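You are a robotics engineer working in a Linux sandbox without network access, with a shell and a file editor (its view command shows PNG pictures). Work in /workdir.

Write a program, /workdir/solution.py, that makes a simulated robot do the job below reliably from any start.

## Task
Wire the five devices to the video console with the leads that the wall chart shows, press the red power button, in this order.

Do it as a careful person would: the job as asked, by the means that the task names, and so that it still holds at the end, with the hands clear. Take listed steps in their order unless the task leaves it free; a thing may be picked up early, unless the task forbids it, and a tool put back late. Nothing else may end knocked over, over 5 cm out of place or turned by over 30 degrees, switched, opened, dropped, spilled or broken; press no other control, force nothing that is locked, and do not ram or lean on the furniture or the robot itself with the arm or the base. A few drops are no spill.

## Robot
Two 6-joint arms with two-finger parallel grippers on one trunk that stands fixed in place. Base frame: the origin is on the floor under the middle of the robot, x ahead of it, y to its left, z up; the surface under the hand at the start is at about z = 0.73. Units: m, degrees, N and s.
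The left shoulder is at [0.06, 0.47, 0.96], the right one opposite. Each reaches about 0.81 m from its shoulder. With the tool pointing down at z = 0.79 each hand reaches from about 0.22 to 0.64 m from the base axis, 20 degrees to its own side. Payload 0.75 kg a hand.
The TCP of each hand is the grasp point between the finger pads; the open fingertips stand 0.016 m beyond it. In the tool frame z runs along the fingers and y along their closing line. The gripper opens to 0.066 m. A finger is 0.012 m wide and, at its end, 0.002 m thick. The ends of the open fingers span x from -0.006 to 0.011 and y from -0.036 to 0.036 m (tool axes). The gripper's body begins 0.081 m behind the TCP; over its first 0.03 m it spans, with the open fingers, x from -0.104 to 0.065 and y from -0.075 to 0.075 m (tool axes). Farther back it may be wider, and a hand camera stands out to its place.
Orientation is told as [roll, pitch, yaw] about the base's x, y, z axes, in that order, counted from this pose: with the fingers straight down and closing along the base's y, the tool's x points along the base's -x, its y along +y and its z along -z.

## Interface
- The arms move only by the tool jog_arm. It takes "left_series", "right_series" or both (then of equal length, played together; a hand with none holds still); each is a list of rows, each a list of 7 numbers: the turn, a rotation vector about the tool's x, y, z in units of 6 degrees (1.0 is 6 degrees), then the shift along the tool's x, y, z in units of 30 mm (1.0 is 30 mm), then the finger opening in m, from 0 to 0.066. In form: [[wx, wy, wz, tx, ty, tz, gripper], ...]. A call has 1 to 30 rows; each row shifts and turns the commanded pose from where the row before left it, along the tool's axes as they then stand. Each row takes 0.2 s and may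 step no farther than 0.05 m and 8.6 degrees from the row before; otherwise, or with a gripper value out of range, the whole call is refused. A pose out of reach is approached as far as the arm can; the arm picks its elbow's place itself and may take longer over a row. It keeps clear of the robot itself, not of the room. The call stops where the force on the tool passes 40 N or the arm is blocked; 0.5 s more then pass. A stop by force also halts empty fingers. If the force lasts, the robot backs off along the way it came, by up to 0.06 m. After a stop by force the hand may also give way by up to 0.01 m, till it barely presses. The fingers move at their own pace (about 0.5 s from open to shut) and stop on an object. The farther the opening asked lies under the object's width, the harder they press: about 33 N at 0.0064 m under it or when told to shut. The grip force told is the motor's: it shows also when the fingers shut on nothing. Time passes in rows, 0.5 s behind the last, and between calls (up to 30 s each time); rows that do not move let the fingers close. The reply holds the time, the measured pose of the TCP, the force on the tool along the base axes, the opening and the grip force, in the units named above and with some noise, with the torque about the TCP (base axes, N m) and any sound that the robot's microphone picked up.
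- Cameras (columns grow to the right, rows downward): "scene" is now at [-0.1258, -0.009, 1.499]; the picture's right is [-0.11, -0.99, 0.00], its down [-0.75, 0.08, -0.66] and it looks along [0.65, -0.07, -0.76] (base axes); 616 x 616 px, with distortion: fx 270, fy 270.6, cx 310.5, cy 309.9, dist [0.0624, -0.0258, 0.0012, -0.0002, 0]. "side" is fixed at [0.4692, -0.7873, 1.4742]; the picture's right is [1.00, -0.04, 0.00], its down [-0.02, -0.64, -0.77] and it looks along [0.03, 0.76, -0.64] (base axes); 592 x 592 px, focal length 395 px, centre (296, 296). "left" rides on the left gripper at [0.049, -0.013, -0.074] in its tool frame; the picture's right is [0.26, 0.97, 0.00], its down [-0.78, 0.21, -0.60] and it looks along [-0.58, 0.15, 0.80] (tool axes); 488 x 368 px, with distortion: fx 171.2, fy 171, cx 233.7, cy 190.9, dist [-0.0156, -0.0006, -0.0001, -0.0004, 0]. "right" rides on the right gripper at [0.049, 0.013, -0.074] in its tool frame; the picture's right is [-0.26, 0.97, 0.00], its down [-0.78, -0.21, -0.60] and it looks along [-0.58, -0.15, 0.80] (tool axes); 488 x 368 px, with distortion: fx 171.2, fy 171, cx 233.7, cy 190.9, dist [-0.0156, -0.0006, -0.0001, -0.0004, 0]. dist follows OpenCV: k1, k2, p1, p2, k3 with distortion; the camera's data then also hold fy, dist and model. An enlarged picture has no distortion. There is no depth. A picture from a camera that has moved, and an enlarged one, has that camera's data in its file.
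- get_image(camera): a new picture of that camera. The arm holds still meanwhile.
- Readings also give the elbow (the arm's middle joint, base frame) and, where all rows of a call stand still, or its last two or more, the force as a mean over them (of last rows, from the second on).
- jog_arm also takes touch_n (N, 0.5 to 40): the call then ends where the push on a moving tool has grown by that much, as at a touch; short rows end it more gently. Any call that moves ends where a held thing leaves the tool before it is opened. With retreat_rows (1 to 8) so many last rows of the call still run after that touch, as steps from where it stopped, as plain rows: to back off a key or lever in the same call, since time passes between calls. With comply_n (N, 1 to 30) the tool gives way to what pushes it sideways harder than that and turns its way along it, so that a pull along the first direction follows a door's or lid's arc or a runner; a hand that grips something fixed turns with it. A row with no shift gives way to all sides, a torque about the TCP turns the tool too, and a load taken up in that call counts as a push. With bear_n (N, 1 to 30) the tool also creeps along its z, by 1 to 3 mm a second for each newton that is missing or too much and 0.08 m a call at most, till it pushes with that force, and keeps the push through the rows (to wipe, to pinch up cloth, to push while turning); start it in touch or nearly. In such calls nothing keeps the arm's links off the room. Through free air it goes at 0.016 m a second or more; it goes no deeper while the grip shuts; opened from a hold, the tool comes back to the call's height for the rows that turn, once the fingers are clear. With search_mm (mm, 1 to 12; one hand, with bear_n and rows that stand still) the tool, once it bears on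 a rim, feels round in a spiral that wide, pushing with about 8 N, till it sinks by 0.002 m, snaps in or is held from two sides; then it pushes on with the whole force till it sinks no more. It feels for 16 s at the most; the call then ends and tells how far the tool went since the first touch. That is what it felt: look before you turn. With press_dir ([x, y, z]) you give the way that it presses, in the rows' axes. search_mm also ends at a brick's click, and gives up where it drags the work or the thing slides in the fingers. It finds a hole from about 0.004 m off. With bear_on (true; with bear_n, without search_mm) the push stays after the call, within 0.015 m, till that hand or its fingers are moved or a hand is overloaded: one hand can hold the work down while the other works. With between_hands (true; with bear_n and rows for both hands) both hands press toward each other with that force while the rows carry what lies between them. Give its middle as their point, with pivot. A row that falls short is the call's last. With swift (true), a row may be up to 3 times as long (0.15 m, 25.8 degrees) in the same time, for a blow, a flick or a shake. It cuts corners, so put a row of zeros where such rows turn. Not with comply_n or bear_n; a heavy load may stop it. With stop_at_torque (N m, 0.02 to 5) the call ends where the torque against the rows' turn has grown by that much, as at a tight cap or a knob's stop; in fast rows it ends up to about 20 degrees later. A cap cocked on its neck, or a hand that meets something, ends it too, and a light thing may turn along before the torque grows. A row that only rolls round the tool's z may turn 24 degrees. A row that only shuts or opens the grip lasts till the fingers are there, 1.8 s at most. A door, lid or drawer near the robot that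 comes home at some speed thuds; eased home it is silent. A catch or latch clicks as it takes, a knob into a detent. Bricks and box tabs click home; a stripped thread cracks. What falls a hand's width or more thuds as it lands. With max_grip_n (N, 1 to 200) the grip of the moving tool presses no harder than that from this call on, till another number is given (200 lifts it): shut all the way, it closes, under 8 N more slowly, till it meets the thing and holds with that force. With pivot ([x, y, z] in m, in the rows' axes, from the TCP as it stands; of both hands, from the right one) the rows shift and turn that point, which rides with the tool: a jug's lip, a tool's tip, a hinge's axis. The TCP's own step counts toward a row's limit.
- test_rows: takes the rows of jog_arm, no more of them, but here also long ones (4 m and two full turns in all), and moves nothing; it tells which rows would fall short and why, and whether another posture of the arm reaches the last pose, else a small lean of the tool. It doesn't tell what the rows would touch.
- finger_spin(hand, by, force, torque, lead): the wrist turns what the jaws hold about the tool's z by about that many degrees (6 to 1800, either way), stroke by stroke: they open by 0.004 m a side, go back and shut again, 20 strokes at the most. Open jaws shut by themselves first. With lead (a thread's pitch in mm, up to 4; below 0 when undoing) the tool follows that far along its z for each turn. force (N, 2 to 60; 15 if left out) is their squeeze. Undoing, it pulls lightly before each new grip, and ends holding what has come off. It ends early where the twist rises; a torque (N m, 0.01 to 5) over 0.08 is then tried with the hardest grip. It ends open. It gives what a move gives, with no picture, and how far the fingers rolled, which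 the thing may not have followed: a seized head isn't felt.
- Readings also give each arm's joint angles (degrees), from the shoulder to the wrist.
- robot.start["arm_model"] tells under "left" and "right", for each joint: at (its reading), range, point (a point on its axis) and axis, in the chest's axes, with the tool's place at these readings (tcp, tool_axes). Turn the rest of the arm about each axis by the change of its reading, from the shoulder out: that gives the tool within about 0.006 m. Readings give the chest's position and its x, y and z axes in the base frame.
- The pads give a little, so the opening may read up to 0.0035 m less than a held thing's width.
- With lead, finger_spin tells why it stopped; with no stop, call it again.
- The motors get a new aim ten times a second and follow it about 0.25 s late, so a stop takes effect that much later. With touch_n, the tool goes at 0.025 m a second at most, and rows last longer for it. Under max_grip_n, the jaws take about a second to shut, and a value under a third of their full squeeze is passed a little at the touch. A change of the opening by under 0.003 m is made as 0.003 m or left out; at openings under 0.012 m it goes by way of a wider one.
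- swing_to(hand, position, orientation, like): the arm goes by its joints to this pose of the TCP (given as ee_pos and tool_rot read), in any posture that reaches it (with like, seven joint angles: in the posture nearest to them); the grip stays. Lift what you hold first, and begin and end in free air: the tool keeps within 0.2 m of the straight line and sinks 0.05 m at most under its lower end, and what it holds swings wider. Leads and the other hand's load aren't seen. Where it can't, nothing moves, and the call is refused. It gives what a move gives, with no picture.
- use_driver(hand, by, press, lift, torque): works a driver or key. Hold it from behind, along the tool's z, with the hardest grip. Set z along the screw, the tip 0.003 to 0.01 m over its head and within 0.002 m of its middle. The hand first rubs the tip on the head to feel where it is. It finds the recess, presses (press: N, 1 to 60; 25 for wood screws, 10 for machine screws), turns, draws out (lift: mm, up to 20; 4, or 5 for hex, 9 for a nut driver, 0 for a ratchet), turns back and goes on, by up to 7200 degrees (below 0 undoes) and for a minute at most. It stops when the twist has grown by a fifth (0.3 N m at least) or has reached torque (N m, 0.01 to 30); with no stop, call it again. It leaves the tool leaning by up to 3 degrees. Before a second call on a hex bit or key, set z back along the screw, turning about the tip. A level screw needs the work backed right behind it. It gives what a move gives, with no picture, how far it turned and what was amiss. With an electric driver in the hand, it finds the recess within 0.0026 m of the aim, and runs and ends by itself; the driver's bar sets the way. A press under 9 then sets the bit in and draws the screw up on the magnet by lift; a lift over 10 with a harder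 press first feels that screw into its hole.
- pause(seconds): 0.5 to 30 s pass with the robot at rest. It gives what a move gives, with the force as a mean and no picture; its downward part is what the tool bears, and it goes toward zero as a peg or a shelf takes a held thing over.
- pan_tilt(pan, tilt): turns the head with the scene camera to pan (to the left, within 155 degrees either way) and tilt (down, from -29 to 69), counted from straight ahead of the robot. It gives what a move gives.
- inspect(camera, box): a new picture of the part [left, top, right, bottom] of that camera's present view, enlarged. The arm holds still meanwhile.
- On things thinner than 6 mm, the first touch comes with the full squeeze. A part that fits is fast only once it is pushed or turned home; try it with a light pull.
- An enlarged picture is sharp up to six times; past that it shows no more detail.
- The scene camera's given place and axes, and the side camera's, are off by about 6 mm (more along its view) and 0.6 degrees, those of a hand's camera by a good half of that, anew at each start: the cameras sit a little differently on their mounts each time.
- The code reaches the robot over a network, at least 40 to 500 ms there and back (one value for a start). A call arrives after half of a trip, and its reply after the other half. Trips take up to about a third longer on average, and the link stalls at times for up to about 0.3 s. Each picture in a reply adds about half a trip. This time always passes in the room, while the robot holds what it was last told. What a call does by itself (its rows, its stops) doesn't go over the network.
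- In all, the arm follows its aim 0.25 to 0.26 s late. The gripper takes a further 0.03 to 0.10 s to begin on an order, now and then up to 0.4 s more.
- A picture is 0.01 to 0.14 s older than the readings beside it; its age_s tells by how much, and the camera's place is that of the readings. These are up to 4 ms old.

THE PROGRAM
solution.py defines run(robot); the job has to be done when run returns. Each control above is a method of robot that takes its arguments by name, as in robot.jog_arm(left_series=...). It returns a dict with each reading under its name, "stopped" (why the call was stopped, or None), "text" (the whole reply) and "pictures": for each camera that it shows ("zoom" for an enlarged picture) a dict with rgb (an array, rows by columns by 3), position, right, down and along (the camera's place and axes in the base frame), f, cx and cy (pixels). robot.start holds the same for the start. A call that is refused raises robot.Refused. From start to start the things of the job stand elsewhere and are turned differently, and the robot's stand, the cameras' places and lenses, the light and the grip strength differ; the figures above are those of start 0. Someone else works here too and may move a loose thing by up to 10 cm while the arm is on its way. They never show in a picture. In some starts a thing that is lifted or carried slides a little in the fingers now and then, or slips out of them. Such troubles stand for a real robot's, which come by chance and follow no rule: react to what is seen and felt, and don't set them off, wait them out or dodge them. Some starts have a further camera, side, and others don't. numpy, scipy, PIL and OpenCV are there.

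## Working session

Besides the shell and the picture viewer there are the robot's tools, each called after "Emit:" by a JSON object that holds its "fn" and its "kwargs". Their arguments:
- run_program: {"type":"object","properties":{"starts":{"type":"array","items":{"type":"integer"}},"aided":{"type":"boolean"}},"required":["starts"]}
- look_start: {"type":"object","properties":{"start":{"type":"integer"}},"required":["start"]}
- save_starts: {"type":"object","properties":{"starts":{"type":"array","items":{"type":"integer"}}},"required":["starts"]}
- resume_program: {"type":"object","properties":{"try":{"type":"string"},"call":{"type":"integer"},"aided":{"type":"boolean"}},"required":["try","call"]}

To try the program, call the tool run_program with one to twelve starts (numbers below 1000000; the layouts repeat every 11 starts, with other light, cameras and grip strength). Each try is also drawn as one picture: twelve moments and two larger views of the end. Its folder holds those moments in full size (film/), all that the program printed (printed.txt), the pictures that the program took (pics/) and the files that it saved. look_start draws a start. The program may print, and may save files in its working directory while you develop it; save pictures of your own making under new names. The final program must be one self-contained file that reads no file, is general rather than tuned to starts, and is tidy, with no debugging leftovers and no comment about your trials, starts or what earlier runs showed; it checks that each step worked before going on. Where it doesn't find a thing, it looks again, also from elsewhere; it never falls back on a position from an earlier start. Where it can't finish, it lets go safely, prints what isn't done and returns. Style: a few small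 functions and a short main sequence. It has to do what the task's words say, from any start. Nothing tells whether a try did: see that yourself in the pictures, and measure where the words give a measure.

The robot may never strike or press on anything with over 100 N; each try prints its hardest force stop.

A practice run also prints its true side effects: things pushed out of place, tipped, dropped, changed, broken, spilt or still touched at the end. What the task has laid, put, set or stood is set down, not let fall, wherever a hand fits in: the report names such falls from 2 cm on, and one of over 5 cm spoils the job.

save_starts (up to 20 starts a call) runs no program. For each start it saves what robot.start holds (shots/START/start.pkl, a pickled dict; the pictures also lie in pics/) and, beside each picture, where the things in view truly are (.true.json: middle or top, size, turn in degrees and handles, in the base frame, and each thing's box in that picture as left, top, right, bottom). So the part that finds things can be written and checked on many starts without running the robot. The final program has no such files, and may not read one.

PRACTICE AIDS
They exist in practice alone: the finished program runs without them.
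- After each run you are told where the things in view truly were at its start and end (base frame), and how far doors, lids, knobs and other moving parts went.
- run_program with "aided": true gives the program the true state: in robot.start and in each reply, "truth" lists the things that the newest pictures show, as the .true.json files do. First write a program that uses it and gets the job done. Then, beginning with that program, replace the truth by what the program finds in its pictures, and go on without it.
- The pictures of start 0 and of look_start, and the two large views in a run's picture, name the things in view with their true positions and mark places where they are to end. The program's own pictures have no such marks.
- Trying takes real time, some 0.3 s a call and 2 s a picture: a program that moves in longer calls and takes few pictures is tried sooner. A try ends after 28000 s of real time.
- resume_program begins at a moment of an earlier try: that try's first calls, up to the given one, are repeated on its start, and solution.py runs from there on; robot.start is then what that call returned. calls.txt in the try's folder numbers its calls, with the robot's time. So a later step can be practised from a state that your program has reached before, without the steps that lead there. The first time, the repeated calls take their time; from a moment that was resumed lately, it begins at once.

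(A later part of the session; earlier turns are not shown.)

```bash
cd /workdir && cat src/e_job.py
```

```text
# ---------------------------------------------------------------- the desk as the head camera sees it

class Desk:
    """Finds the row, reads the chart and maps the leads.

    It keeps track of the filled sockets, of how much each socket's plug has been laid about or tugged, and of
    the grips that have gone wrong since the last good step.
    """

    def __init__(self, robot):
        self.robot, self.gains, self.filled, self.first_depths = robot, 1.0, {}, {}
        self.laid, self.tugged, self.misses = Counter(), Counter(), []
        for tilt in (45, 52, 38):
            robot.pan_tilt(pan=0, tilt=tilt)
            self.camera = View(robot.get_image(camera="scene")["pictures"]["scene"])
            self.seen = inv(self.camera.pose) @ shift(0.53, 0, 0.73)
            view = self.enlarged((-0.1, 0.2), (-0.5, 0.45), (0, 0.05))
            fit = search_row(view, self.seen, spread((0.04, 0.06, 0.012), (0.7, 0.7, 2)))
            if fit.share > 0.85:
                break
        else:
            raise Trouble("the console was not found")
        self.seen, self.gains = fit.pose, white_balance(view, fit.pose)
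        row = view.pose @ fit.pose
        self.row = shift(*row[:3, 3]) @ turn("z", heading(row))
        self.wiring = read_chart(self.enlarged((0.35,), (-0.35, 0.3), (0.1, 0.48)), self.seen)

    def enlarged(self, *spans):
        uv = self.camera.pixels(self.seen, grid(*spans))
        middle, half = (uv.min(0) + uv.max(0)) / 2, max(np.ptp(uv, axis=0).max() / 2, 30)
        box = np.clip(np.r_[middle - half, middle + half], 0, self.camera.size[0]).astype(int).tolist()
        return View(self.robot.inspect(camera="scene", box=box)["pictures"]["zoom"], self.gains)

    def survey(self):
        """Maps the lying leads, and sees which sockets hold their plugs."""
        self.views = [self.enlarged((-0.28, 0.02), span, (0,)) for span in ((-0.05, 0.4), (-0.48, -0.03))]
        seated = DeskMap(self.views, self.seen, (-0.04, -0.46), (0, 0.39), SOCKET_Z + 0.005)
        body = grid(np.linspace(-0.026, -0.014, 10), (-0.003, 0.003))
        shares = {(socket, colour): seated.at(seated.layers[colour], body + (0, socket.y)).mean()
                  for colour, sockets in self.wiring.items() for socket in sockets}
        trace('seated', [(c[0], round(float(v), 2), s in self.filled) for (s, c), v in shares.items()])
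        self.filled = {socket: colour for (socket, colour), share in shares.items()
                       if share > (0.3 if socket in self.filled else 0.8)}
        self.first_depths = {socket: self.first_depths.get(socket, self.depth(socket)) for socket in self.filled}
        return DeskMap(self.views, self.seen, (-0.33, -0.46), (0, 0.39), 0.0055)

    def depth(self, socket):
        """Where the colour of a plug's body ends, counted from the front of the case."""
        view = self.views[socket.y < -0.04]
        top = grid(np.linspace(-0.012, 0.006, 37), (-0.002, 0, 0.002), [socket.kind.height / 2])
        uv = view.pixels(self.seen @ seat_of(socket), top.reshape(-1, 3, 3))
        profile = sample(likeness(view.rgb, self.filled[socket]), uv).mean(1)
        return 0.018 * np.clip(profile / max(profile[:8].mean(), 0.5), 0, 1).mean() - 0.012

    def doubtful_sockets(self):
        """Those whose plug seems to stand out, as such or against how deep its lead's plugs sat at first."""
        trace('depths', ' '.join(f'{c[0]}{self.depth(s) * 1000:.1f}' for c in COLOURS for s in self.wiring[c]))
        return [socket for pair in self.wiring.values() for socket in pair
                if self.depth(socket) < max(-0.0006, *map(self.first_depths.get, pair)) - 0.0006]

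    def open_sockets(self):
        return [s for s in DEVICES + PORTS if s not in self.filled]

    def console(self):
        """The console's top from above."""
        view = self.enlarged((0, CASE_DEPTH), CASES[2], (CASE_TOP,))
        return DeskMap([view], self.seen, (0.02, -0.11), (0.1, 0.11), BUTTON_TOP - 0.003)


# ---------------------------------------------------------------- handling a plug

FINGERTIP = np.array([0.011, 0, 0.0186])


def seat_of(socket):
    return shift(0, socket.y, SOCKET_Z)


def grip_on(kind, tilt=TILT, back=0.016):
    """The tool in a lying plug's frame: the pads this far behind the body's front, the fingertips on the desk."""
    tip = apply(leaning(tilt), FINGERTIP)[2]
    return shift(-back - 0.004 * tilt / TILT, 0, -tip - kind.height / 2) @ leaning(tilt)


def width_at(kind, back):
    return kind.width if back < BODY else 0.008


def look_at_row(arm, desk, kind=None, held=None):
    """Corrects the arm's pose by a picture of the row, leaving out the fingers and the plugs."""
    view = arm.picture()
    arm.hide_fingers(view)
    plugs = [(socket.kind, inv(arm.tool) @ seat_of(socket)) for socket in desk.filled]
    for shape, place in plugs + [(kind, held)] * (kind is not None):
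        for part in plug_parts(shape):
            view.hide(arm.mount @ place, part)
    arm.locate(view, desk.open_sockets())


def look_at_plug(arm, colour, kind, plug, likely, possible):
    """Fits a plug, given in the tool's frame, with the likely covariance or else with the wider one."""
    view = arm.picture(apply(plug, grid((-0.05, 0.025), (-0.03, 0.03), (0,))))
    if arm.opening:
        arm.hide_fingers(view)
    best = fit_plug(view, colour, kind, arm.mount @ plug, likely)
    if best.share < 0.9:
        wide = fit_plug(view, colour, kind, arm.mount @ plug, possible)
        best = wide if wide.share > best.share + 0.15 else best
    return inv(arm.mount) @ best.pose, best.share


def find_plug(arm, desk, errand):
    """Looks at a plug from above. If it rests on a cord, it is nearer to the head camera than the map says."""
    kind = errand.socket.kind
    sight = np.r_[0.01 * unit(inv(desk.seen @ errand.plug)[:3, 3]), 0, 0, 0]
    raised = spread((0.004, 0.004, 0.002), (0.5 + 18 * kind.flat, 8, 6)) + np.outer(sight, sight)
    look_at_row(arm, desk)
    found, share = look_at_plug(arm, errand.colour, kind, inv(arm.tool) @ errand.plug,
                                spread((0.004, 0.004, 0.001), (0.5, 1, 5)), raised)
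    if share > 0.45:
        return arm.tool @ found
    if errand.missed:
        return errand.plug
    raise Trouble(f"the {errand.colour} plug is no longer where it lay")


def in_hand(arm, plug, grip):
    """A plug's pose in the tool's frame, once the fingers have centred and aligned it."""
    x, _, z = (inv(arm.tool) @ plug)[:3, 3]
    return pose(grip[:3, :3].T, (x, 0, z))


def pinch(arm, tool):
    arm.glide(*[shift(z=z) @ tool for z in (0.025, 0.017, 0.011)])
    arm.move(shift(z=-0.001) @ tool, pace=0.002)
    arm.grip(0)
    if arm.width < 0.0012:
        raise Trouble("the fingers shut on nothing")


def pick(desk, errand, arm, grip, back):
    """Takes a lying plug, but not a cord under it. Gives its pose in the tool's frame, and whether it is held well."""
    kind, width = errand.socket.kind, width_at(errand.socket.kind, back)
    arm.opening = width + 0.011
    arm.move(shift(z=0.12) @ errand.plug @ grip, shift(z=0.04) @ errand.plug @ grip)
    plug = find_plug(arm, desk, errand)
    askew, height = plug[2, 2] < np.cos(np.radians(5)), apply(plug, (-back, 0, 0))[2]
    raised = height > kind.height / 2 + 0.002
    if not (askew and arm.reaches(plug @ grip) and has_room(desk, plug @ grip, width)):
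        plug = shift(*plug[:2, 3], height if raised else kind.height / 2) @ turn("z", heading(plug))
    tips = apply(plug @ grip, FINGERTIP + grid([0], (-arm.opening / 2, arm.opening / 2), [0]))
    floor = 0.0055 if raised and back < BODY else 0
    pinch(arm, shift(z=max(floor - tips[:, 2].min(), 0)) @ plug @ grip)
    return in_hand(arm, plug, grip), BACKS[back] < 1 and 0 < width - arm.width < 0.0032


def carry(arm, held, goal):
    """Draws a plug out from under the sockets and takes it over the other leads to above the goal."""
    start = arm.tool @ held
    height = np.clip(0.02 + 0.6 * np.linalg.norm((goal - start)[:2, 3]), 0.05, 0.13)
    stops = [(start, -0.055, start[2, 3] + 0.005), (start, -0.06, 0.046), (start, -0.085, height),
             (goal, -0.085, height), (goal, -0.045, 0.046)]
    arm.move(*[shift(min(x - T[0, 3], 0), 0, z - T[2, 3]) @ T @ inv(held) for T, x, z in stops], pace=0.02)


def let_go(arm):
    """Draws the fingers out, and opens them wider as they rise, lest a twisted plug stick between them."""
    arm.grip(min(arm.width + 0.01, OPEN))
    arm.move(arm.tool @ shift(z=-0.016), pace=0.01)
    arm.opening = min(arm.opening + 0.025, OPEN)
    arm.move(shift(-0.008, 0, 0.03) @ arm.tool, pace=0.01)


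def put_down(arm, held, place):
    trace('stopover', tw(place)[[0, 1, 5]])
    carry(arm, held, place)
    arm.glide(shift(z=0.02) @ place @ inv(held), shift(z=0.01) @ place @ inv(held))
    arm.move(place @ inv(held), pace=0.003)


def regrip(arm, place, grip):
    """Takes a plug that was just put down at another tilt. The fingers stay close, lest its cord swing it round."""
    arm.grip(arm.width + 0.0055)
    arm.move(place @ grip, pace=0.003)
    arm.grip(0)
    return in_hand(arm, place, grip)


def tug(desk, arm, tool, pull):
    """Pinches a cord and draws its plug into the open."""
    arm.opening = 0.019
    arm.move(shift(-0.02, 0, 0.12) @ tool, shift(z=0.04) @ tool)
    look_at_row(arm, desk)
    pinch(arm, tool)
    arm.move(shift(z=0.012) @ tool, shift(*pull, 0.012) @ tool, shift(*pull) @ tool, pace=0.008)
    let_go(arm)


PUSHES = [(x, 0, 0) for x in (1, 5, 10, 15, 20, 24)] + [(24, 4, 0), (24, -4, 0), (24, 0, 4), (24, 0, -4), (28, 0, 0)]


def push_home(arm, seat, tip, pushes):
    """Pushes the tip of a held plug ever harder till it snaps in. Stops early if it only bears on the case."""
    depths = [max((inv(seat) @ arm.tool @ tip)[0, 3], 0.0005)]
    for push in pushes:
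        stopped = arm.jog([arm.aim_for(seat @ shift(depths[-1] + 0.002) @ inv(tip), arm.tool, push)], 0.003)
        depths.append((inv(seat) @ arm.tool @ tip)[0, 3])
        trace('push', push[0], tw(inv(seat) @ arm.tool @ tip), arm.force)
        snapped = "snap" in arm.heard
        if snapped or stopped or push[0] >= 15 and depths[-1] < min(0.0025, depths[1] + 0.001):
            break
    arm.move(shift(*(arm.tool @ tip)[:3, 3]) @ inv(tip), pace=0.008)
    return snapped or "snap" in arm.heard


def plug_in(arm, desk, colour, held, socket):
    kind = socket.kind

    def before(gap, aside=(0, 0)):
        return seat_of(socket) @ shift(-gap - kind.nose, *aside) @ inv(held)

    carry(arm, held, before(0.03) @ held)
    arm.move(before(0.03), pace=0.01)
    for aside in np.array([(0, 0), (0, 0), (0, 2), (0, -2), (2, 0), (-2, 0)]) / 1000:
        arm.glide(before(0.019, aside))
        look_at_row(arm, desk, kind, held)
        held, share = look_at_plug(arm, colour, kind, held, spread((0.002, 0.0007, 0.0012), (1, 3, 1.5)),
                                   spread((0.005, 0.0007, 0.003), (1, 8, 1.5)))
        pitched = [held @ shift(kind.nose) @ turn("y", angle) @ shift(-kind.nose) for angle in (0, 2, -2, 4, -4)]
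        held = next((plug for plug in pitched if can_plug_in(arm, desk, socket, inv(plug))), None)
        if share < 0.45 or held is None:
            raise Trouble(f"the {colour} plug has shifted in the fingers")
        arm.glide(*[before(gap, aside) for gap in (0.011, 0.006, 0.002)])
        trace('near', tw(inv(seat_of(socket)) @ arm.tool @ held @ shift(kind.nose)))
        if push_home(arm, seat_of(socket) @ shift(0, *aside), held @ shift(kind.nose), PUSHES):
            desk.filled[socket] = colour
            let_go(arm)
            return
        arm.move(before(0.03, aside), pace=0.006)
    raise Trouble(f"the {colour} plug did not go into the {socket.name} socket")


def make_sure(arm, desk, socket):
    """Pushes a plug that seems to stand out of its socket, till a close look shows that it is home."""
    kind, seat, grip, nose = socket.kind, seat_of(socket), grip_on(socket.kind), adjoint(shift(0.006))
    likely, possible = (nose @ spread(metres, (0.5, 2, 6)) @ nose.T
                        for metres in ((0.002, 0.0015, 0.0015), (0.007, 0.002, 0.002)))
    arm.opening = kind.width + 0.009
    arm.move(shift(-0.08, 0, 0.1) @ seat @ grip)
    for tries, pushes in enumerate((PUSHES[:5], PUSHES, ())):
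        arm.move(shift(-0.015, 0, 0.04) @ seat @ grip, pace=0.015)
        look_at_row(arm, desk)
        found, share = look_at_plug(arm, desk.filled[socket], kind, inv(arm.tool) @ seat, likely, possible)
        depth, y, z = (arm.tool @ found)[:3, 3] if share > 0.45 else seat[:3, 3]
        trace('depth', depth * 1e3, share)
        if tries and share > 0.45 and depth > -0.0009:
            return
        if pushes:
            plug = shift(depth, y, z)
            arm.glide(*[shift(z=up) @ plug @ grip for up in (0.03, 0.02, 0.012, 0.006, 0.002, 0)])
            arm.grip(0)
            push_home(arm, shift(0, y, z), in_hand(arm, plug, grip) @ shift(kind.nose), pushes)
            let_go(arm)
    raise Trouble(f"the plug in the {socket.name} socket is not fully home")


def withdraw(arm):
    """Sets down what the hand still holds, and parks it."""
    with suppress(Trouble):
        if arm.opening == 0 and arm.width > 0.0012 and arm.tool[2, 3] > 0.026:
            clear = shift(min(-0.085 - arm.tool[0, 3], 0)) @ arm.tool
            arm.move(clear, shift(z=0.024 - clear[2, 3]) @ clear, pace=0.008)
    with suppress(Trouble):
        if arm.opening == 0 or arm.tool[2, 3] < 0.04:
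            let_go(arm)
    with suppress(Trouble):
        arm.move(shift(min(-0.1 - arm.tool[0, 3], 0), 0, max(0.15 - arm.tool[2, 3], 0)) @ arm.tool)
    arm.park()


@contextmanager
def attempt(arm):
    """A step that may go wrong. Either way the arm then lets go safely and parks."""
    try:
        yield
    except Trouble as trouble:
        print(f"A step went wrong: {trouble}.")
    finally:
        withdraw(arm)


# ---------------------------------------------------------------- choosing the next plug

Errand = namedtuple("Errand", "colour socket plug other course missed")
Way = namedtuple("Way", "arm grip back")
BACKS = {0.016: 0, 0.013: 0.3, 0.019: 0.3, 0.022: 0.6, 0.009: 2, 0.037: 3, 0.05: 3.5}
HAND = np.r_[grid((-0.104, 0.065), (-0.03, 0.03), (-0.081, -0.111)), grid((-0.035, 0.035), (-0.075, 0.075), (-0.081,))]


def has_room(desk, tool, width):
    """Whether the hand there is clear of the desk, the cases, what stands on them and the plugs in them."""
    blade = np.random.default_rng(0).dirichlet(np.full(len(FINGER[0]), 0.2), 400) @ FINGER[0]
    finger = np.vstack([blade, *FINGER]) + (0, width / 2 + 0.006, 0)
    x, y, z = apply(tool, np.r_[finger, finger * (1, -1, 1), HAND]).T
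    hits = x > np.select([z < 0.058, z < 0.125], [-0.003, 0.02], 0.042)
    for socket in desk.filled:
        half = np.where(x > -0.03, socket.kind.width / 2 + 0.002, 0.006)
        hits |= (x > -0.042) & (abs(y - socket.y) < half) & (z < 0.036)
    return not hits.any() and z[-len(HAND):].min() > 0.02


def can_plug_in(arm, desk, socket, grip):
    tool = seat_of(socket) @ grip
    return has_room(desk, shift(-0.006) @ tool, socket.kind.width - 0.01) and arm.reaches(tool, 3)


def errands(desk, lying):
    """Each socket with its plug, or None if that is hidden. A lead's right plug goes to its right socket."""
    for colour in COLOURS:
        sockets = desk.wiring[colour]
        places = [seat_of(s) if s in desk.filled else None for s in sockets]
        free = [k for k in (0, 1) if places[k] is None]
        plugs = list(islice(lying.plugs(colour, sockets[0].kind), len(free)))
        if len(plugs) == 2:
            left = (plugs[0] + plugs[1])[:2, 1] + (0, 0.5)
            places = sorted(plugs, key=lambda plug: middle_of(plug) @ left)
        elif plugs:
            places[min(free, key=lambda k: abs(sockets[k].y - plugs[0][1, 3]))] = plugs[0]
        known = next((place for place in places if place is not None), seat_of(sockets[0]))
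        course = lying.course(colour, [(known if place is None else place)[:2, 3] for place in places])
        for socket, plug, other in zip(sockets, places, places[::-1]):
            missed = [back for s, back in desk.misses if s == socket]
            yield Errand(colour, socket, plug, plug if other is None else other, course, missed)


def bend_of(errand):
    return errand.course[errand.course[:, 0].argmin(), 1]


def in_the_way(lying, errand, back):
    """How much cord lies where the fingers come down, or on the plug between and before them."""
    half, along = width_at(errand.socket.kind, back) / 2, np.arange(-0.008, 0.0061, 0.001) - back
    near, far = (grid(along, np.r_[half + aside, -half - aside]) for aside in np.arange(1, 9).reshape(2, 4) / 1000)
    on_top = grid(np.arange(-0.01, 0.012, 0.001) - back, (-half / 2, 0, half / 2))
    return (lying.clutter(errand.plug, near, errand.colour) + lying.clutter(errand.plug, on_top, errand.colour)
            + lying.clutter(errand.plug, far, errand.colour if back > BODY else None))


def hooks(desk, lying, tangle, errand, back, y):
    """Where the cord just behind a grip is under a lead that belongs elsewhere and lies across the way to y."""
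    start, (right, left) = apply(errand.plug, (-back, 0, 0))[:2], desk.wiring[errand.colour]
    path, lead = np.linspace(start, (-0.085, y), 300), COLOURS.index(errand.colour)
    crossed = [COLOURS.index(colour) for colour, (a, b) in desk.wiring.items()
               if (a.y > left.y or b.y < right.y) and lying.at(lying.layers[colour], path).max() > 0.5]
    return [place for place, upper, lower, real in tangle.crossings
            if real and lower // 2 == lead and upper // 2 in crossed and tangle.over[upper // 2, lead]
            and np.linalg.norm(place - start) < 0.12 and (place - start) @ errand.plug[:2, 0] < 0]


def nearest_first(arms, y):
    return sorted(arms, key=lambda arm: -arm.sign * (arm.row @ shift(0, y))[1, 3])


def grips(arms, desk, lying, errand):
    """The ways to take a loose plug, at the freest place on it that has any."""
    def cost(back):
        return 20 * in_the_way(lying, errand, back) + BACKS[back] + errand.missed.count(back)

    if errand.plug is not None and errand.socket not in desk.filled:
        kind = errand.socket.kind
        for back in sorted(BACKS, key=cost):
            ways = [Way(arm, grip, back) for grip in (grip_on(kind, tilt, back) for tilt in (TILT, 26, 17, 8, 0))
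                    if has_room(desk, errand.plug @ grip, width_at(kind, back))
                    for arm in nearest_first(arms, errand.socket.y) if arm.reaches(errand.plug @ grip)]
            if ways:
                return ways
    return []


def tugs(arms, desk, lying, errand, hooked):
    """The ways to pinch a lead's cord where it lies free, as near to the plug as may be but beyond these hooks."""
    along = np.arange(-0.016, 0.017, 0.002)
    beside, on_top = grid(along[4:-4], np.r_[-13:-7, 8:14] / 1000), grid(along, np.linspace(-0.01, 0.01, 7))
    if errand.plug is not None:
        spots = lying.cord(errand.colour, middle_of(errand.plug))
    else:
        spots = lying.cord(errand.colour, (-0.25, 0) if errand.other is None else middle_of(errand.other))[::-1]
    first = cdist([spot[:2, 3] for spot in spots], hooked).argmin(0).max() if hooked and spots else 0
    for spot in spots[first:first + 90:2]:
        pull = -0.1 * spot[:2, 0] if hooked else np.array([-0.055 if spots[0][0, 3] > -0.16 else 0.08, 0])
        angle = (heading(spot) + 90) % 180 - 90
        spot = shift(*spot[:3, 3]) @ turn("z", angle - np.clip(angle / 2, -25, 25))
        free = lying.clutter(spot, beside) + lying.clutter(spot, on_top, errand.colour) < 0.03
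        if free and spot[0, 3] + min(pull[0], 0) > -0.245:
            tools = [spot @ shift(z=-apply(leaning(tilt), FINGERTIP)[2]) @ leaning(tilt) for tilt in (TILT, 17, 0)]
            ways = ((arm, tool, pull) for tool in tools for arm in nearest_first(arms, spot[1, 3])
                    if all(has_room(desk, T, 0.008) and arm.reaches(T) for T in (tool, shift(*pull) @ tool)))
            yield from islice(ways, 1)


def hand_of(arms):
    """1 for the left arm alone, -1 for the right one alone, else 0."""
    return sum({arm.sign for arm in arms})


def state_of(desk, tangle, every, ways):
    """The ends as the planner needs them. A hidden plug is taken to be beside its lead's other end."""
    y = []
    for k, errand in enumerate(every):
        seen = next((place for place in (errand.plug, errand.other) if place is not None), seat_of(errand.socket))
        y.append(middle_of(seen)[1] + (errand.plug is None) * (0.07 if k % 2 else -0.07))
    home, hands = [e.socket in desk.filled for e in every], [hand_of(way.arm for way in some) for some in ways]
    bends, laid = [bend_of(e) for e in every[::2]], [desk.laid[e.socket] for e in every]
    return Ends(*map(np.array, (y, home, hands, tangle.over, tangle.marks, tangle.links, bends, laid)))


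def stopover(arms, desk, lying, errand, way, y):
    """A free place near y where the plug can be laid, if possible one where it can be taken again."""
    kind, room = errand.socket.kind, grid(np.arange(-0.045, 0.015, 0.003), np.arange(-0.024, 0.025, 0.003))
    middle, axis = inv(desk.row)[1, 3], grid(np.arange(-0.07, 0.011, 0.01), [0], [0])
    y = middle + way.arm.sign * max(way.arm.sign * (y - middle), -ACROSS)
    bend = dragged(bend_of(errand), y, errand.other[1, 3], errand.colour in desk.filled.values())
    hand = hand_to_take(y - middle, splay(y, bend))
    taker = next(arm for arm in nearest_first(arms, errand.socket.y) if arm.sign != -hand)

    def cost(place):
        away = cdist(apply(place, axis[3:]), apply(errand.other, axis)).min()
        return (30 * lying.clutter(place, room, errand.colour) + abs(heading(place) - splay(y, bend)) / 100
                + 20 * max(away - 0.23, 0) + 200 * max(0.032 - away, 0)
                + 40 * abs(middle_of(place)[1] - y) + 600 * (place[0, 3] + 0.09) ** 2)

    def handy(place):
        turned = [shift(*place[:3, 3]) @ turn("z", splay(place[1, 3], bend) + more) for more in (-8, 8)]
        return taker.reaches(place @ grip_on(kind)) and all(
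            any(taker.reaches(plug @ grip_on(kind, tilt)) for tilt in (TILT, 17)) for plug in turned)

    spots = grid(np.arange(-0.15, -0.07, 0.015), np.linspace(-0.08, 0.08, 21), np.arange(-36, 37, 12))
    places = sorted((shift(x, y + aside, kind.height / 2) @ turn("z", angle) for x, aside, angle in spots), key=cost)
    for fits in (handy, lambda place: True):
        for place in places[:500]:
            if way.arm.reaches(place @ way.grip) and fits(place):
                return place
    raise Trouble(f"there is no free place for the {errand.colour} plug")


# ---------------------------------------------------------------- the job

def find_bearings(arm, desk):
    for aside in (0, 0.05, -0.05):
        with attempt(arm):
            return arm.calibrate(desk.row, aside)
    raise Trouble(f"the {arm.side} hand could not find its bearings")


def move_plug(arms, desk, lying, errand, ways, y):
    """Lays a plug aside at y, or else plugs it in. One that can't go straight into its socket is laid down anew."""
    socket, usual, here = errand.socket, grip_on(errand.socket.kind), middle_of(errand.plug)[1]
    nearer, stubborn = nearest_first(arms, socket.y if y is None else y)[0], y is None and desk.laid[socket] >= 5
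    straight = [way for way in ways if y is None and can_plug_in(way.arm, desk, socket, way.grip)]
    way = (straight or [way for way in ways if way.arm is nearer] or ways)[0]
    arm, nudge = way.arm, np.clip(0.01 * desk.laid[socket], 0, 0.08) * np.sign(0.18 * nearer.sign - here)
    if y is None:
        y = here + nudge if straight or arm is nearer else socket.y
    trace('=====', errand.colour, errand.socket.name, way.arm.side, tw(errand.plug)[[0, 1, 5]], way.back, tw(way.grip @ DOWN)[4], round(float(in_the_way(lying, errand, way.back)), 2), bool(straight))
    desk.misses.append((socket, way.back))
    with attempt(arm):
        held, square = pick(desk, errand, *way)
        if straight and square:
            plug_in(arm, desk, errand.colour, held, socket)
        else:
            place = stopover(arms, desk, lying, errand, way, y)
            put_down(arm, held, place)
            desk.laid[socket] += 0.7 if abs(middle_of(place)[1] - here) > 0.02 else 5
            if stubborn and square and arm.reaches(place @ usual) and can_plug_in(arm, desk, socket, usual):
                plug_in(arm, desk, errand.colour, regrip(arm, place, usual), socket)
            else:
                let_go(arm)
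        desk.misses.clear()


def free_plug(arms, desk, lying, errand, hooked=()):
    """Draws a plug out by its cord, if there is a way to."""
    for arm, tool, pull in islice(tugs(arms, desk, lying, errand, hooked), 3 * len(errand.missed), None):
        trace('tug', errand.colour, errand.socket.name, arm.side, tw(tool @ DOWN), pull, len(hooked))
        desk.misses.append((errand.socket, None))
        desk.tugged[errand.socket] += 1
        with attempt(arm):
            tug(desk, arm, tool, pull)
            desk.misses.clear()
        return True
    return False


def take_a_step(arms, desk, lying, planner):
    """Frees a plug that can't be taken, or else carries out the plan's first move, unless that would catch a lead."""
    every = list(errands(desk, lying))
    ways = [grips(arms, desk, lying, errand) for errand in every]
    for errand, some in zip(every, ways):
        stuck = errand.socket not in desk.filled and (not some or len(errand.missed) > 2)
        if stuck and desk.tugged[errand.socket] < 10 and free_plug(arms, desk, lying, errand):
            return
    tangle = Tangle([errand.course for errand in every[::2]])
    moves = list(planner.moves(state_of(desk, tangle, every, ways)))
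    trace('plan', ' '.join('RYGBW'[e // 2] + 'rl'[e % 2] + ('' if y is None else f'({y * 100:.0f})') for e, y in moves), '|', ' '.join(COLOURS[i][0] + '>' + COLOURS[j][0] for i, j in np.argwhere(tangle.over)), knots(tangle.marks))
    for errand, some, y in ((every[end], ways[end], y) for end, y in moves):
        if some and len(errand.missed) < 6:
            hooked = hooks(desk, lying, tangle, errand, some[0].back, errand.socket.y if y is None else y)
            risky = hooked or in_the_way(lying, errand, some[0].back) > 0.2
            if not (risky and desk.tugged[errand.socket] < 3 and free_plug(arms, desk, lying, errand, hooked)):
                move_plug(arms, desk, lying, errand, some, y)
            return
    raise Trouble("no loose plug could be taken")


def wire(arms, desk):
    sockets = [socket for colour in COLOURS for socket in desk.wiring[colour]]
    hands = [hand_of(arm for arm in arms if can_plug_in(arm, desk, s, grip_on(s.kind))) for s in sockets]
    planner, sure = Planner(np.array([s.y for s in sockets]), hands, inv(desk.row)[1, 3]), set()
    for _ in range(80):
        lying = desk.survey()
        if desk.open_sockets():
            sure.clear()
            take_a_step(arms, desk, lying, planner)
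            continue
        doubtful = [s for s in desk.doubtful_sockets() if s not in sure]
        if not doubtful:
            return
        arm = nearest_first(arms, doubtful[0].y)[0]
        trace('sure?', doubtful[0].name)
        with attempt(arm):
            make_sure(arm, desk, doubtful[0])
            sure.add(doubtful[0])
    raise Trouble("too many tries went wrong")


def press_button(arm, desk, tool):
    arm.opening = OPEN
    arm.move(shift(-0.14, 0, 0.07) @ tool, shift(-0.09, 0, 0.04) @ tool)
    look_at_row(arm, desk)
    arm.grip(0)
    arm.move(shift(z=0.03) @ tool, pace=0.015)
    arm.glide(*[shift(z=z) @ tool for z in (0.03, 0.021, 0.013, 0.007)])
    for force in (5, 9, 13, 17):
        if "click" not in arm.heard:
            arm.move(shift(z=-0.003) @ tool, pace=0.003, push=(0, 0, -force))
            trace('press', force, tw(inv(tool) @ arm.tool)[:3], arm.force, arm.heard)
    arm.move(shift(z=0.03) @ tool, shift(-0.14, 0, 0.07) @ tool, pace=0.015)


def switch_on(arms, desk):
    """Presses the red button with the shut fingertips, and sees the console's lamp light up."""
    before = desk.console()
    red = np.argwhere(before.layers["red"] > 0.5)
    if len(red) < 150:
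        raise Trouble("the red button was not found")
    button = shift(*before.low + np.median(red, 0) / 1000, BUTTON_TOP)
    trace('button', tw(button), len(red))
    tools = [button @ turn("z", yaw) @ leaning(tilt) @ shift(*-FINGERTIP) for yaw in (0, 8, -8) for tilt in (52, 45)]
    for arm, tool in [(arm, tool) for tool in tools for arm in arms if arm.reaches(tool)][:3]:
        with attempt(arm):
            press_button(arm, desk, tool)
        trace('lamp', ((desk.console().rgb - before.rgb).mean(2) > 80).sum())
        if ((desk.console().rgb - before.rgb).mean(2) > 80).sum() > 30:
            return
    raise Trouble("the console's lamp did not light")


def run(robot):
    arms, undone = [Arm(robot, side) for side in ("left", "right")], "the wiring and the power button"
    try:
        for arm in arms:
            arm.park()
        desk = Desk(robot)
        for arm in arms:
            find_bearings(arm, desk)
        wire(arms, desk)
        undone = "the power button"
        switch_on(arms, desk)
        print("The five devices are wired and the console is on.")
    except (Trouble, robot.Refused) as trouble:
        print(f"Not done: {undone}, because {trouble}.")
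```

```bash
cd /workdir && cat src/d_arm.py && cat dev/exp.py && cat dev/dbg.py
```

```text
# ---------------------------------------------------------------- an arm

OPEN, TILT = 0.066, 30
DOWN = np.diag([-1.0, 1.0, -1.0, 1.0])
JOINTS = [0, 1, 3, 4, 5, 6]
STIFFNESS = np.array([100, 265, 227, 78, 110, 20])
FRICTION = np.radians([0.35, 0.68, 0.36, 0.12, 0.12, 0.1])
SAG = np.radians([0, -0.4, 0.25, -0.85, 0.1, 0.45])
MOST_LAG = np.array([0.01, 0.01, 0.01, 0.07, 0.07, 0.07])
FIRST_DOUBT = block_diag(np.eye(6) * np.radians(2) ** 2, spread(0.003, 0.7), spread(0.01, (0.2, 0.2, 0.6)))


def leaning(tilt):
    """The tool with its fingers down, leaning forward by this angle."""
    return turn("y", -tilt) @ DOWN


class Chain:
    """The kinematics of an arm's six joints."""

    def __init__(self, model, chest):
        self.at, self.limits = np.radians(model["at"])[JOINTS], np.array(model["range"])[JOINTS]
        self.points, self.axes = np.array(model["point"])[JOINTS] + chest, unit(np.array(model["axis"])[JOINTS])
        self.tool = pose(Rotation.from_matrix(np.array(model["tool_axes"]).T).as_matrix(), np.add(model["tcp"], chest))

    def forward(self, joints):
        """The tool's pose, and its twist for a turn of each joint."""
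        T, screws = np.eye(4), []
        for axis, point, angle in zip(self.axes, self.points, joints - self.at):
            screws.append(adjoint(T) @ np.r_[np.cross(point, axis), axis])
            T = T @ shift(*point) @ twist(np.r_[0, 0, 0, axis * angle]) @ shift(*-point)
        T = T @ self.tool
        return T, adjoint(inv(T)) @ np.array(screws).T

    def inverse(self, target, joints, rounds=30):
        for _ in range(rounds):
            T, slopes = self.forward(joints)
            miss = untwist(inv(T) @ target)
            if abs(miss).max() < 1e-5:
                break
            step = np.linalg.solve(slopes.T @ slopes + 1e-5 * np.eye(6), slopes.T @ miss)
            joints = joints + step * min(1, 0.4 / abs(step).max())
        return joints


class Arm:
    """Moves a tool in the row frame. What its camera sees of the row tells how far off its readings are."""

    def __init__(self, robot, side):
        self.robot, self.side, self.sign = robot, side, 1 if side == "left" else -1
        self.chain = Chain(robot.start["arm_model"][side], robot.start["chest position"])
        self.read(robot.start)
        self.aim, self.opening, self.seen_from = self.reading, OPEN, self.reading
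        self.camera = View(robot.start["pictures"][side])
        self.told_mount = self.mount = inv(self.camera.pose) @ self.reading
        self.row, self.gains, self.doubt = np.eye(4), 1.0, FIRST_DOUBT
        self.errors, self.lag, self.target = np.zeros(18), np.zeros(6), self.reading
        self.home = shift(0.33, 0.41 * self.sign, 1.03) @ leaning(TILT)
        self.rest = self.chain.inverse(self.home, self.joints)

    def read(self, reply):
        def value(name):
            return np.array(reply[f"{self.side}_{name}"])

        self.reading = shift(*value("ee_pos")) @ turn("xyz", value("tool_rot")) @ DOWN
        self.joints = np.radians(value("joint angles"))[JOINTS]
        self.force, self.width, self.heard = value("force"), value("grip_width"), str(reply.get("heard"))

    def true_pose(self, reading, joints):
        """The errors are offsets of the joints, of the tool and of the row."""
        bend = inv(self.chain.forward(joints)[0]) @ self.chain.forward(joints + self.errors[:6])[0]
        return twist(self.errors[12:]) @ inv(self.row) @ reading @ bend @ twist(self.errors[6:12])

    @property
    def tool(self):
        return self.true_pose(self.reading, self.joints)

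    def reaches(self, target, slack=0):
        """Whether the arm gets there from its rest with the elbow bent and the wrist clear of its flip."""
        target = self.row @ inv(twist(self.errors[12:])) @ target @ inv(twist(self.errors[6:12]))
        way, joints = untwist(inv(self.home) @ target), self.rest
        for part in (0.3, 0.6, 0.8, 0.9, 1):
            joints = self.chain.inverse(self.home @ twist(way * part), joints, 6)
        miss = untwist(inv(self.chain.forward(joints)[0]) @ target)
        joints = np.degrees(joints - self.errors[:6])
        elbow, roll, bend = joints[2:5]
        down, aside = bend * np.cos(np.radians(roll)), bend * np.sin(np.radians(roll))
        spare = np.minimum(joints - self.chain.limits[:, 0], self.chain.limits[:, 1] - joints)
        return abs(miss).max() < 0.001 and spare.min() > 2.5 - 0.7 * slack and elbow > 26 - 3 * slack and bend > 0 and (
            down > 5 - slack or aside < slack - 7 and roll > -125 - 3 * slack)

    def aim_for(self, target, before, push):
        """The command that brings the soft joints from one pose to the next, and makes them push there."""
        reading, joints = self.reading, self.joints
        for _ in range(3):
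            reading = reading @ inv(self.true_pose(reading, joints)) @ target @ twist(self.lag)
            joints = self.chain.inverse(reading, joints)
        T, slopes = self.chain.forward(joints)
        way = np.linalg.lstsq(slopes, -untwist(inv(target) @ before), rcond=None)[0]
        lead = SAG + FRICTION * np.clip(way / 0.001, -1, 1)
        lead += slopes[:3].T @ target[:3, :3].T @ push / STIFFNESS
        return reading @ inv(T) @ self.chain.forward(joints + lead)[0]

    def jog(self, aims, pace=0.03, still=2, **options):
        """Takes the commanded pose through these aims. Tells why it was stopped, if it was."""
        rows = []
        for aim in aims:
            way = untwist(inv(self.aim) @ aim)
            n = int(max(np.linalg.norm(way[:3]) / pace, np.degrees(np.linalg.norm(way[3:])) / 6)) + 1
            stops = [twist(way * k / n) for k in range(n + 1)]
            rows += [untwist(inv(a) @ b) for a, b in zip(stops, stops[1:])]
            self.aim = aim
        rows = [[*np.degrees(r[3:]) / 6, *r[:3] / 0.03, self.opening] for r in rows + [np.zeros(6)] * still]
        for k in range(0, len(rows), 30):
            reply = self.robot.jog_arm(**{f"{self.side}_series": np.array(rows[k:k + 30]).tolist()}, **options)
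            self.read(reply)
            if reply["stopped"]:
                self.aim = self.reading
                return reply["stopped"]
        return None

    def move(self, *targets, pace=0.03, push=(0, 0, 0)):
        """Goes through these poses, and pushes there with this force."""
        befores = [pose(self.target[:3, :3], self.tool[:3, 3]), *targets]
        stopped = self.jog([self.aim_for(*pair, push) for pair in zip(targets, befores)], pace)
        self.target = targets[-1]
        if stopped:
            raise Trouble(f"the {self.side} arm was {stopped}")

    def glide(self, *targets):
        """Goes through free air step by step, and makes up for the miss of each step in the next."""
        for target in targets:
            self.move(target, pace=0.004)
            miss = untwist(inv(self.tool) @ target)
            miss[3:] *= np.linalg.norm(miss[3:]) > np.radians(0.8)
            self.lag = np.clip(self.lag + 0.7 * miss, -MOST_LAG, MOST_LAG)

    def grip(self, opening):
        self.opening = opening
        self.jog([], still=4)

    def park(self):
        """Goes out of the head camera's view. The swing restores the usual posture and the commanded pose."""
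        self.jog([self.home], 0.04, still=0)
        like = np.insert(np.degrees(self.rest), 2, 0).tolist()
        self.read(self.robot.swing_to(hand=self.side, position=self.home[:3, 3].tolist(),
                                      orientation=[0, -TILT, 0], like=like))
        trace('park', tw(inv(self.home) @ self.reading))
        self.aim, self.lag, self.target = self.home, np.zeros(6), leaning(TILT)

    def picture(self, around=None):
        """A picture from the hand, whole or enlarged round these points of the tool frame."""
        if around is None:
            picture = self.robot.get_image(camera=self.side)["pictures"][self.side]
        else:
            uv, size = self.camera.pixels(self.mount, around), self.camera.size
            half = size * np.clip((np.ptp(uv, axis=0) / size).max() / 2, 0.11, 0.45)
            middle = np.clip((uv.min(0) + uv.max(0)) / 2, half, size - half)
            box = np.r_[middle - half, middle + half].astype(int).tolist()
            picture = self.robot.inspect(camera=self.side, box=box)["pictures"]["zoom"]
        view = View(picture, self.gains)
        self.reading = view.pose @ self.told_mount
        return view

    def hide_fingers(self, view, margin=0.0007):
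        for part in FINGER:
            for side in ((1, -1, 1), (1, 1, 1)):
                view.hide(self.mount, (part + (0, self.width / 2, 0)) * side, margin)

    def locate(self, view, sockets=None):
        """Corrects the arm's errors by the row in this view, as a Kalman filter. Tells how well the row fitted.

        Unless it is told which sockets are open, it searches for the bare row.
        """
        way = np.linalg.norm(self.reading[:3, 3] - self.seen_from[:3, 3])
        self.doubt[6:12, 6:12] += spread(min(0.0001 + 0.01 * way, 0.0015), min(0.03 + 3 * way, 0.4))
        self.seen_from, tool = self.reading, self.tool
        slopes = -np.c_[adjoint(tool) @ self.chain.forward(self.joints + self.errors[:6])[1], adjoint(tool), np.eye(6)]
        prior, covariance = self.mount @ inv(tool), slopes @ self.doubt @ slopes.T
        fit = search_row(view, prior, covariance) if sockets is None else fit_row(view, prior, covariance, sockets)
        if fit.share > 0.55:
            gain = self.doubt @ slopes.T @ np.linalg.inv(covariance)
            for _ in range(3):
                self.errors = self.errors + gain @ untwist(self.tool @ inv(self.mount) @ fit.pose)
            self.doubt -= gain @ (covariance - fit.covariance) @ gain.T
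        return fit.share

    def locate_afresh(self, looks):
        """How well these looks agree, and the errors and the doubt that they lead to."""
        self.errors, self.doubt, self.seen_from, shares = np.zeros(18), FIRST_DOUBT.copy(), self.home, []
        for view, self.reading, self.joints in looks:
            shares.append(self.locate(view))
        return np.mean(shares), self.errors, self.doubt

    def calibrate(self, row, aside):
        """Looks at the row from three places. The first look may mislead the others, so it tries other orders too."""
        self.row, looks, outcomes = row, [], []
        for x, y, z, tilt in ((-0.19, 0.16, 0.24, 0), (-0.14, 0.1, 0.16, 15), (-0.11, 0.2, 0.12, TILT)):
            self.move(shift(x, (y + aside) * self.sign, z) @ leaning(tilt))
            looks.append((self.picture(), self.reading, self.joints))
        fingers = max((fit_fingers(view, self.told_mount, self.width) for view, *_ in looks), key=lambda fit: fit.share)
        self.mount = fingers.pose
        for view, *_ in looks:
            self.hide_fingers(view)
        for order in permutations(looks):
            if all(share < 0.94 for share, *_ in outcomes):
                outcomes.append(self.locate_afresh(order))
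        share, self.errors, self.doubt = max(outcomes, key=lambda outcome: outcome[0])
        _, self.reading, self.joints = looks[-1]
        trace('calibration', [round(float(o[0]), 2) for o in outcomes], fingers.share)
        if min(fingers.share, share) < 0.75:
            self.errors = np.zeros(18)
            raise Trouble(f"the {self.side} hand's camera did not find its fingers and the console")
        self.gains = white_balance(looks[0][0], self.mount @ inv(self.true_pose(*looks[0][1:])))

PEEK = []
WHO, VARS = "console LIGHT", [1, 0, 1, 1, 1]
def peek(arm, seat, tip):
    keep = arm.errors.copy(), arm.doubt.copy(), arm.seen_from
    arm.doubt = arm.doubt + block_diag(np.zeros((6, 6)), spread(0.003, 1.5), np.zeros((6, 6)))
    look_at_row(arm, *PEEK)
    trace('   seen', tw(inv(seat) @ arm.tool @ tip), np.degrees(arm.joints))
    arm.errors, arm.doubt, arm.seen_from = keep
def push_var(arm, seat, tip, pushes, v):
    depths, bias = [max((inv(seat) @ arm.tool @ tip)[0, 3], 0.0005)], np.zeros(3)
    for k, push in enumerate(pushes):
        target = seat @ shift(depths[-1] + 0.002) @ inv(tip)
        stopped = arm.jog([arm.aim_for(target, target if v == 2 and k else arm.tool, push + bias)], 0.003)
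        depths.append((inv(seat) @ arm.tool @ tip)[0, 3])
        trace('push', push[0], tw(inv(seat) @ arm.tool @ tip), arm.force)
        if k < 6: heard, force = arm.heard, arm.force; peek(arm, seat, tip)
        if v == 1 and k: bias[2] = np.clip(bias[2] + 0.8 * (arm.force[2] + push[2]), -8, 8)
        snapped = "snap" in arm.heard
        if snapped or stopped or push[0] >= 15 and depths[-1] < min(0.0025, depths[1] + 0.001):
            break
    arm.move(shift(*(arm.tool @ tip)[:3, 3]) @ inv(tip), pace=0.008)
    trace('RESULT', v, snapped or "snap" in arm.heard, k + 1, round(depths[-1] * 1e3, 1))
def pull_out(arm, seat, tip):
    for f in (0, 5, 10, 14, 18, 22, 26, 30):
        d = (inv(seat) @ arm.tool @ tip)[0, 3]
        if d < 0.001: break
        t = seat @ shift(d - 0.004) @ inv(tip)
        arm.jog([arm.aim_for(t, t, (-f, 0, 0))], 0.004)
        trace('pull', f, tw(inv(seat) @ arm.tool @ tip), arm.force)
def plug_in(arm, desk, colour, held, socket):
    kind = socket.kind
    def before(gap, aside=(0, 0)):
        return seat_of(socket) @ shift(-gap - kind.nose, *aside) @ inv(held)
    carry(arm, held, before(0.03) @ held)
    arm.move(before(0.03), pace=0.01)
    for v in VARS:
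        arm.glide(before(0.019))
        look_at_row(arm, desk, kind, held)
        held, share = look_at_plug(arm, colour, kind, held, spread((0.002, 0.0007, 0.0012), (1, 3, 1.5)), spread((0.005, 0.0007, 0.003), (1, 8, 1.5)))
        trace('held', tw(inv(grip_on(kind)) @ inv(held)), tw(inv(held) @ DOWN)[4])
        pitched = [held @ shift(kind.nose) @ turn("y", angle) @ shift(-kind.nose) for angle in (0, 2, -2, 4, -4)]
        held = next((plug for plug in pitched if can_plug_in(arm, desk, socket, inv(plug))), None)
        if share < 0.45 or held is None: raise Trouble('shifted')
        arm.glide(*[before(gap) for gap in (0.011, 0.006, 0.002)])
        trace('near', tw(inv(seat_of(socket)) @ arm.tool @ held @ shift(kind.nose)))
        PEEK[:] = desk, kind, held; peek(arm, seat_of(socket), held @ shift(kind.nose))
        push_var(arm, seat_of(socket), held @ shift(kind.nose), PUSHES, v)
        pull_out(arm, seat_of(socket), held @ shift(kind.nose))
        arm.move(before(0.03), pace=0.006)
def wire(arms, desk):
    lying = desk.survey()
    e = next(e for e in errands(desk, lying) if e.socket.name == WHO)
    move_plug(arms, desk, lying, e, grips(arms, desk, lying, e), None)
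    raise Trouble('experiment over')


# ======================= development only =======================
import pickle as _pk, os as _os, sys as _sys, json as _js, traceback as _tb, copy as _cp
np.set_printoptions(precision=2, suppress=True, linewidth=220, floatmode='fixed', sign=' ')
K6 = np.r_[[1e3] * 3, [180 / np.pi] * 3]
def tw(T): return untwist(T) * K6
class Tape:
    def __init__(s, robot, folder=None, upto=0, logname='log.txt'):
        s.robot, s.calls, s.upto, s.old, s.log = robot, [], upto, None, open(logname, 'w')
        if folder:
            s.old = _pk.load(open(folder + '/tape.pkl', 'rb')); s.start = s.old['start']; s.upto = min(upto, len(s.old['calls']))
        else: s.start = robot.start
        s.counts = {}; s.folder = folder; s.Refused = robot.Refused if robot else KeyError
    def __getattr__(s, name):
        def call(**kw):
            n = len(s.calls)
            if n < s.upto:
                nm, okw, r, src = s.old['calls'][n]; src = src or s.folder
                assert nm == name, f'tape diverged at call {n + 1}: {nm} vs {name}'
                s.calls.append((nm, okw, r, src))
                if isinstance(r, str): raise s.Refused(r)
                r = _cp.deepcopy(r)
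                for cam, p in r['pictures'].items():
                    files = sorted((f for f in _os.listdir(src + '/pics') if f.endswith('.png')), key=lambda f: int(f.split('_')[0]))
                    total = _pk.load(open(src + '/tape.pkl', 'rb'))['calls'] if src not in s.counts else None
                    if total: s.counts[src] = [i for i, c in enumerate(total) if c[3] is None and not isinstance(c[2], str) and c[2]['pictures']]
                    p['rgb'] = cv2.imread(f'{src}/pics/' + files[s.counts[src].index(n) - len(s.counts[src])])[:, :, ::-1].copy()
                return r
            if s.robot is None: raise SystemExit('tape ended')
            try: r = getattr(s.robot, name)(**kw)
            except s.Refused as e:
                s.calls.append((name, kw, str(e), None)); raise
            t = dict(r); t['pictures'] = {c: dict({k: v for k, v in p.items() if k != 'rgb'}, file=f'{n + 2:03d}_{c}.png') for c, p in r['pictures'].items()}
            s.calls.append((name, kw, t, None))
            if r.get('stopped'): say('   STOP', r['stopped'][:150])
            for l in r['text'].split('\n'):
                if any(w in l for w in ('sound', 'click', 'thud', 'heard', 'microphone')): say('   HEARD', l[:150])
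            return r
        return call
    def save(s): _pk.dump(dict(start=s.start, calls=s.calls), open('tape.pkl', 'wb')); s.log.flush()
TAPE = None; FITS = []
def say(*a):
    TAPE.log.write(f'[{len(TAPE.calls)}] ' + ' '.join(str(round(float(x), 4)) if isinstance(x, (float, np.floating)) else str(x) for x in a) + '\n'); TAPE.log.flush()
_print = print
def print(*a): say(*a)
_locate = Arm.locate
_search_row = search_row
def search_row(*a):
    global LAST
    LAST = _search_row(*a); return LAST
def locate(self, view, sockets=None):
    before = self.tool; ok = _locate(self, view, sockets); f = FITS[-1][4] if sockets is not None else LAST
    say('  locate', self.side[0], bool(ok > .55), (self.tool[:3, 3] * 1e3).round().astype(int), 'moved', (self.tool[:3, 3] - before[:3, 3]) * 1e3, tw(self.tool @ inv(before))[3:], 'share', round(f.share, 2))
    return ok
Arm.locate = locate
_fit_edges = fit_edges
def fit_edges(view, planes, edges_at, prior, covariance, reaches, start=None):
    f = _fit_edges(view, planes, edges_at, prior, covariance, reaches, start)
    if TAPE.robot is not None: del FITS[:]
    v = _cp.copy(view); v.hidden = view.hidden.copy()
    FITS.append((len(TAPE.calls), v, planes, edges_at(f.pose), f, _sys._getframe(1).f_code.co_name, prior))
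    return f
_run = run
def run(robot):
    global TAPE
    TAPE = Tape(robot, *RESUME)
    try: _run(TAPE)
    except Exception: _print(_tb.format_exc()[-1500:]); say(_tb.format_exc())
    finally: TAPE.save()
_jog = Arm.jog
def jog(self, aims, *a, **k):
    r = _jog(self, aims, *a, **k)
    if VERBOSE: say('    jog', self.side[0], self.tool[:3, 3] * 1e3, tw(self.tool @ inv(leaning(TILT)))[3:], 'F', self.force, 'lead', (self.aim[:3, 3] - self.reading[:3, 3]) * 1e3, 'w', round(float(self.width) * 1e3, 1))
    return r
Arm.jog = jog
VERBOSE = False
def note(tag, arm, colour, plug):
    r = TAPE.calls[-1][2]; t = [x for x in r.get('truth') or [] if x.get('name') == colour + ' plug']
    if t:
        mid = apply(plug, (t[0]['size'][2] / 2 - 0.038, 0, 0)); m = [apply(inv(arm.row), x['centre']) for x in t]; k = int(np.argmin([np.linalg.norm(p - mid) for p in m]))
        say('   truth', tag, 'est', mid * 1e3, 'true', m[k] * 1e3, 'est-true', (mid - m[k]) * 1e3, 'base', np.array(t[k]['centre']) * 1e3)


trace = say
def print(*a): say('PRINT', *a); _print(*a)
_lap = look_at_plug
def look_at_plug(arm, colour, kind, plug, *a):
    found, share = _lap(arm, colour, kind, plug, *a)
    say('  plug', tw(inv(plug) @ found), round(float(share), 2), 'w', round(float(arm.width) * 1e3, 1)); note('', arm, colour, arm.tool @ found)
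    return found, share
_grip = Arm.grip
def grip(self, opening):
    f, z = self.force, self.tool[2, 3]; _grip(self, opening)
    if opening == 0: say('  shut', round(float(self.width) * 1e3, 1), 'z', round(z * 1e3, 1), f, np.degrees(self.joints).round().astype(int))
Arm.grip = grip
_survey = Desk.survey
def survey(self):
    m = _survey(self); cv2.imwrite(f'map{len(TAPE.calls):03d}.jpg' if TAPE.robot else '/workdir/tmp/map.jpg', np.clip(m.rgb[::-1, ::-1, ::-1] * 1.2, 0, 255).astype(np.uint8)); return m
Desk.survey = survey

def knots(c):
    c = c.reshape(5, 2, 5); hi, lo = c.max(1), c.min(1); k = np.maximum(np.maximum(hi, hi.T) - np.minimum(lo, lo.T) - 2, 0)
    return ' '.join(f'{COLOURS[i][0]}{COLOURS[j][0]}{k[i,j]:.0f}' for i, j in np.argwhere(np.triu(k)))
```

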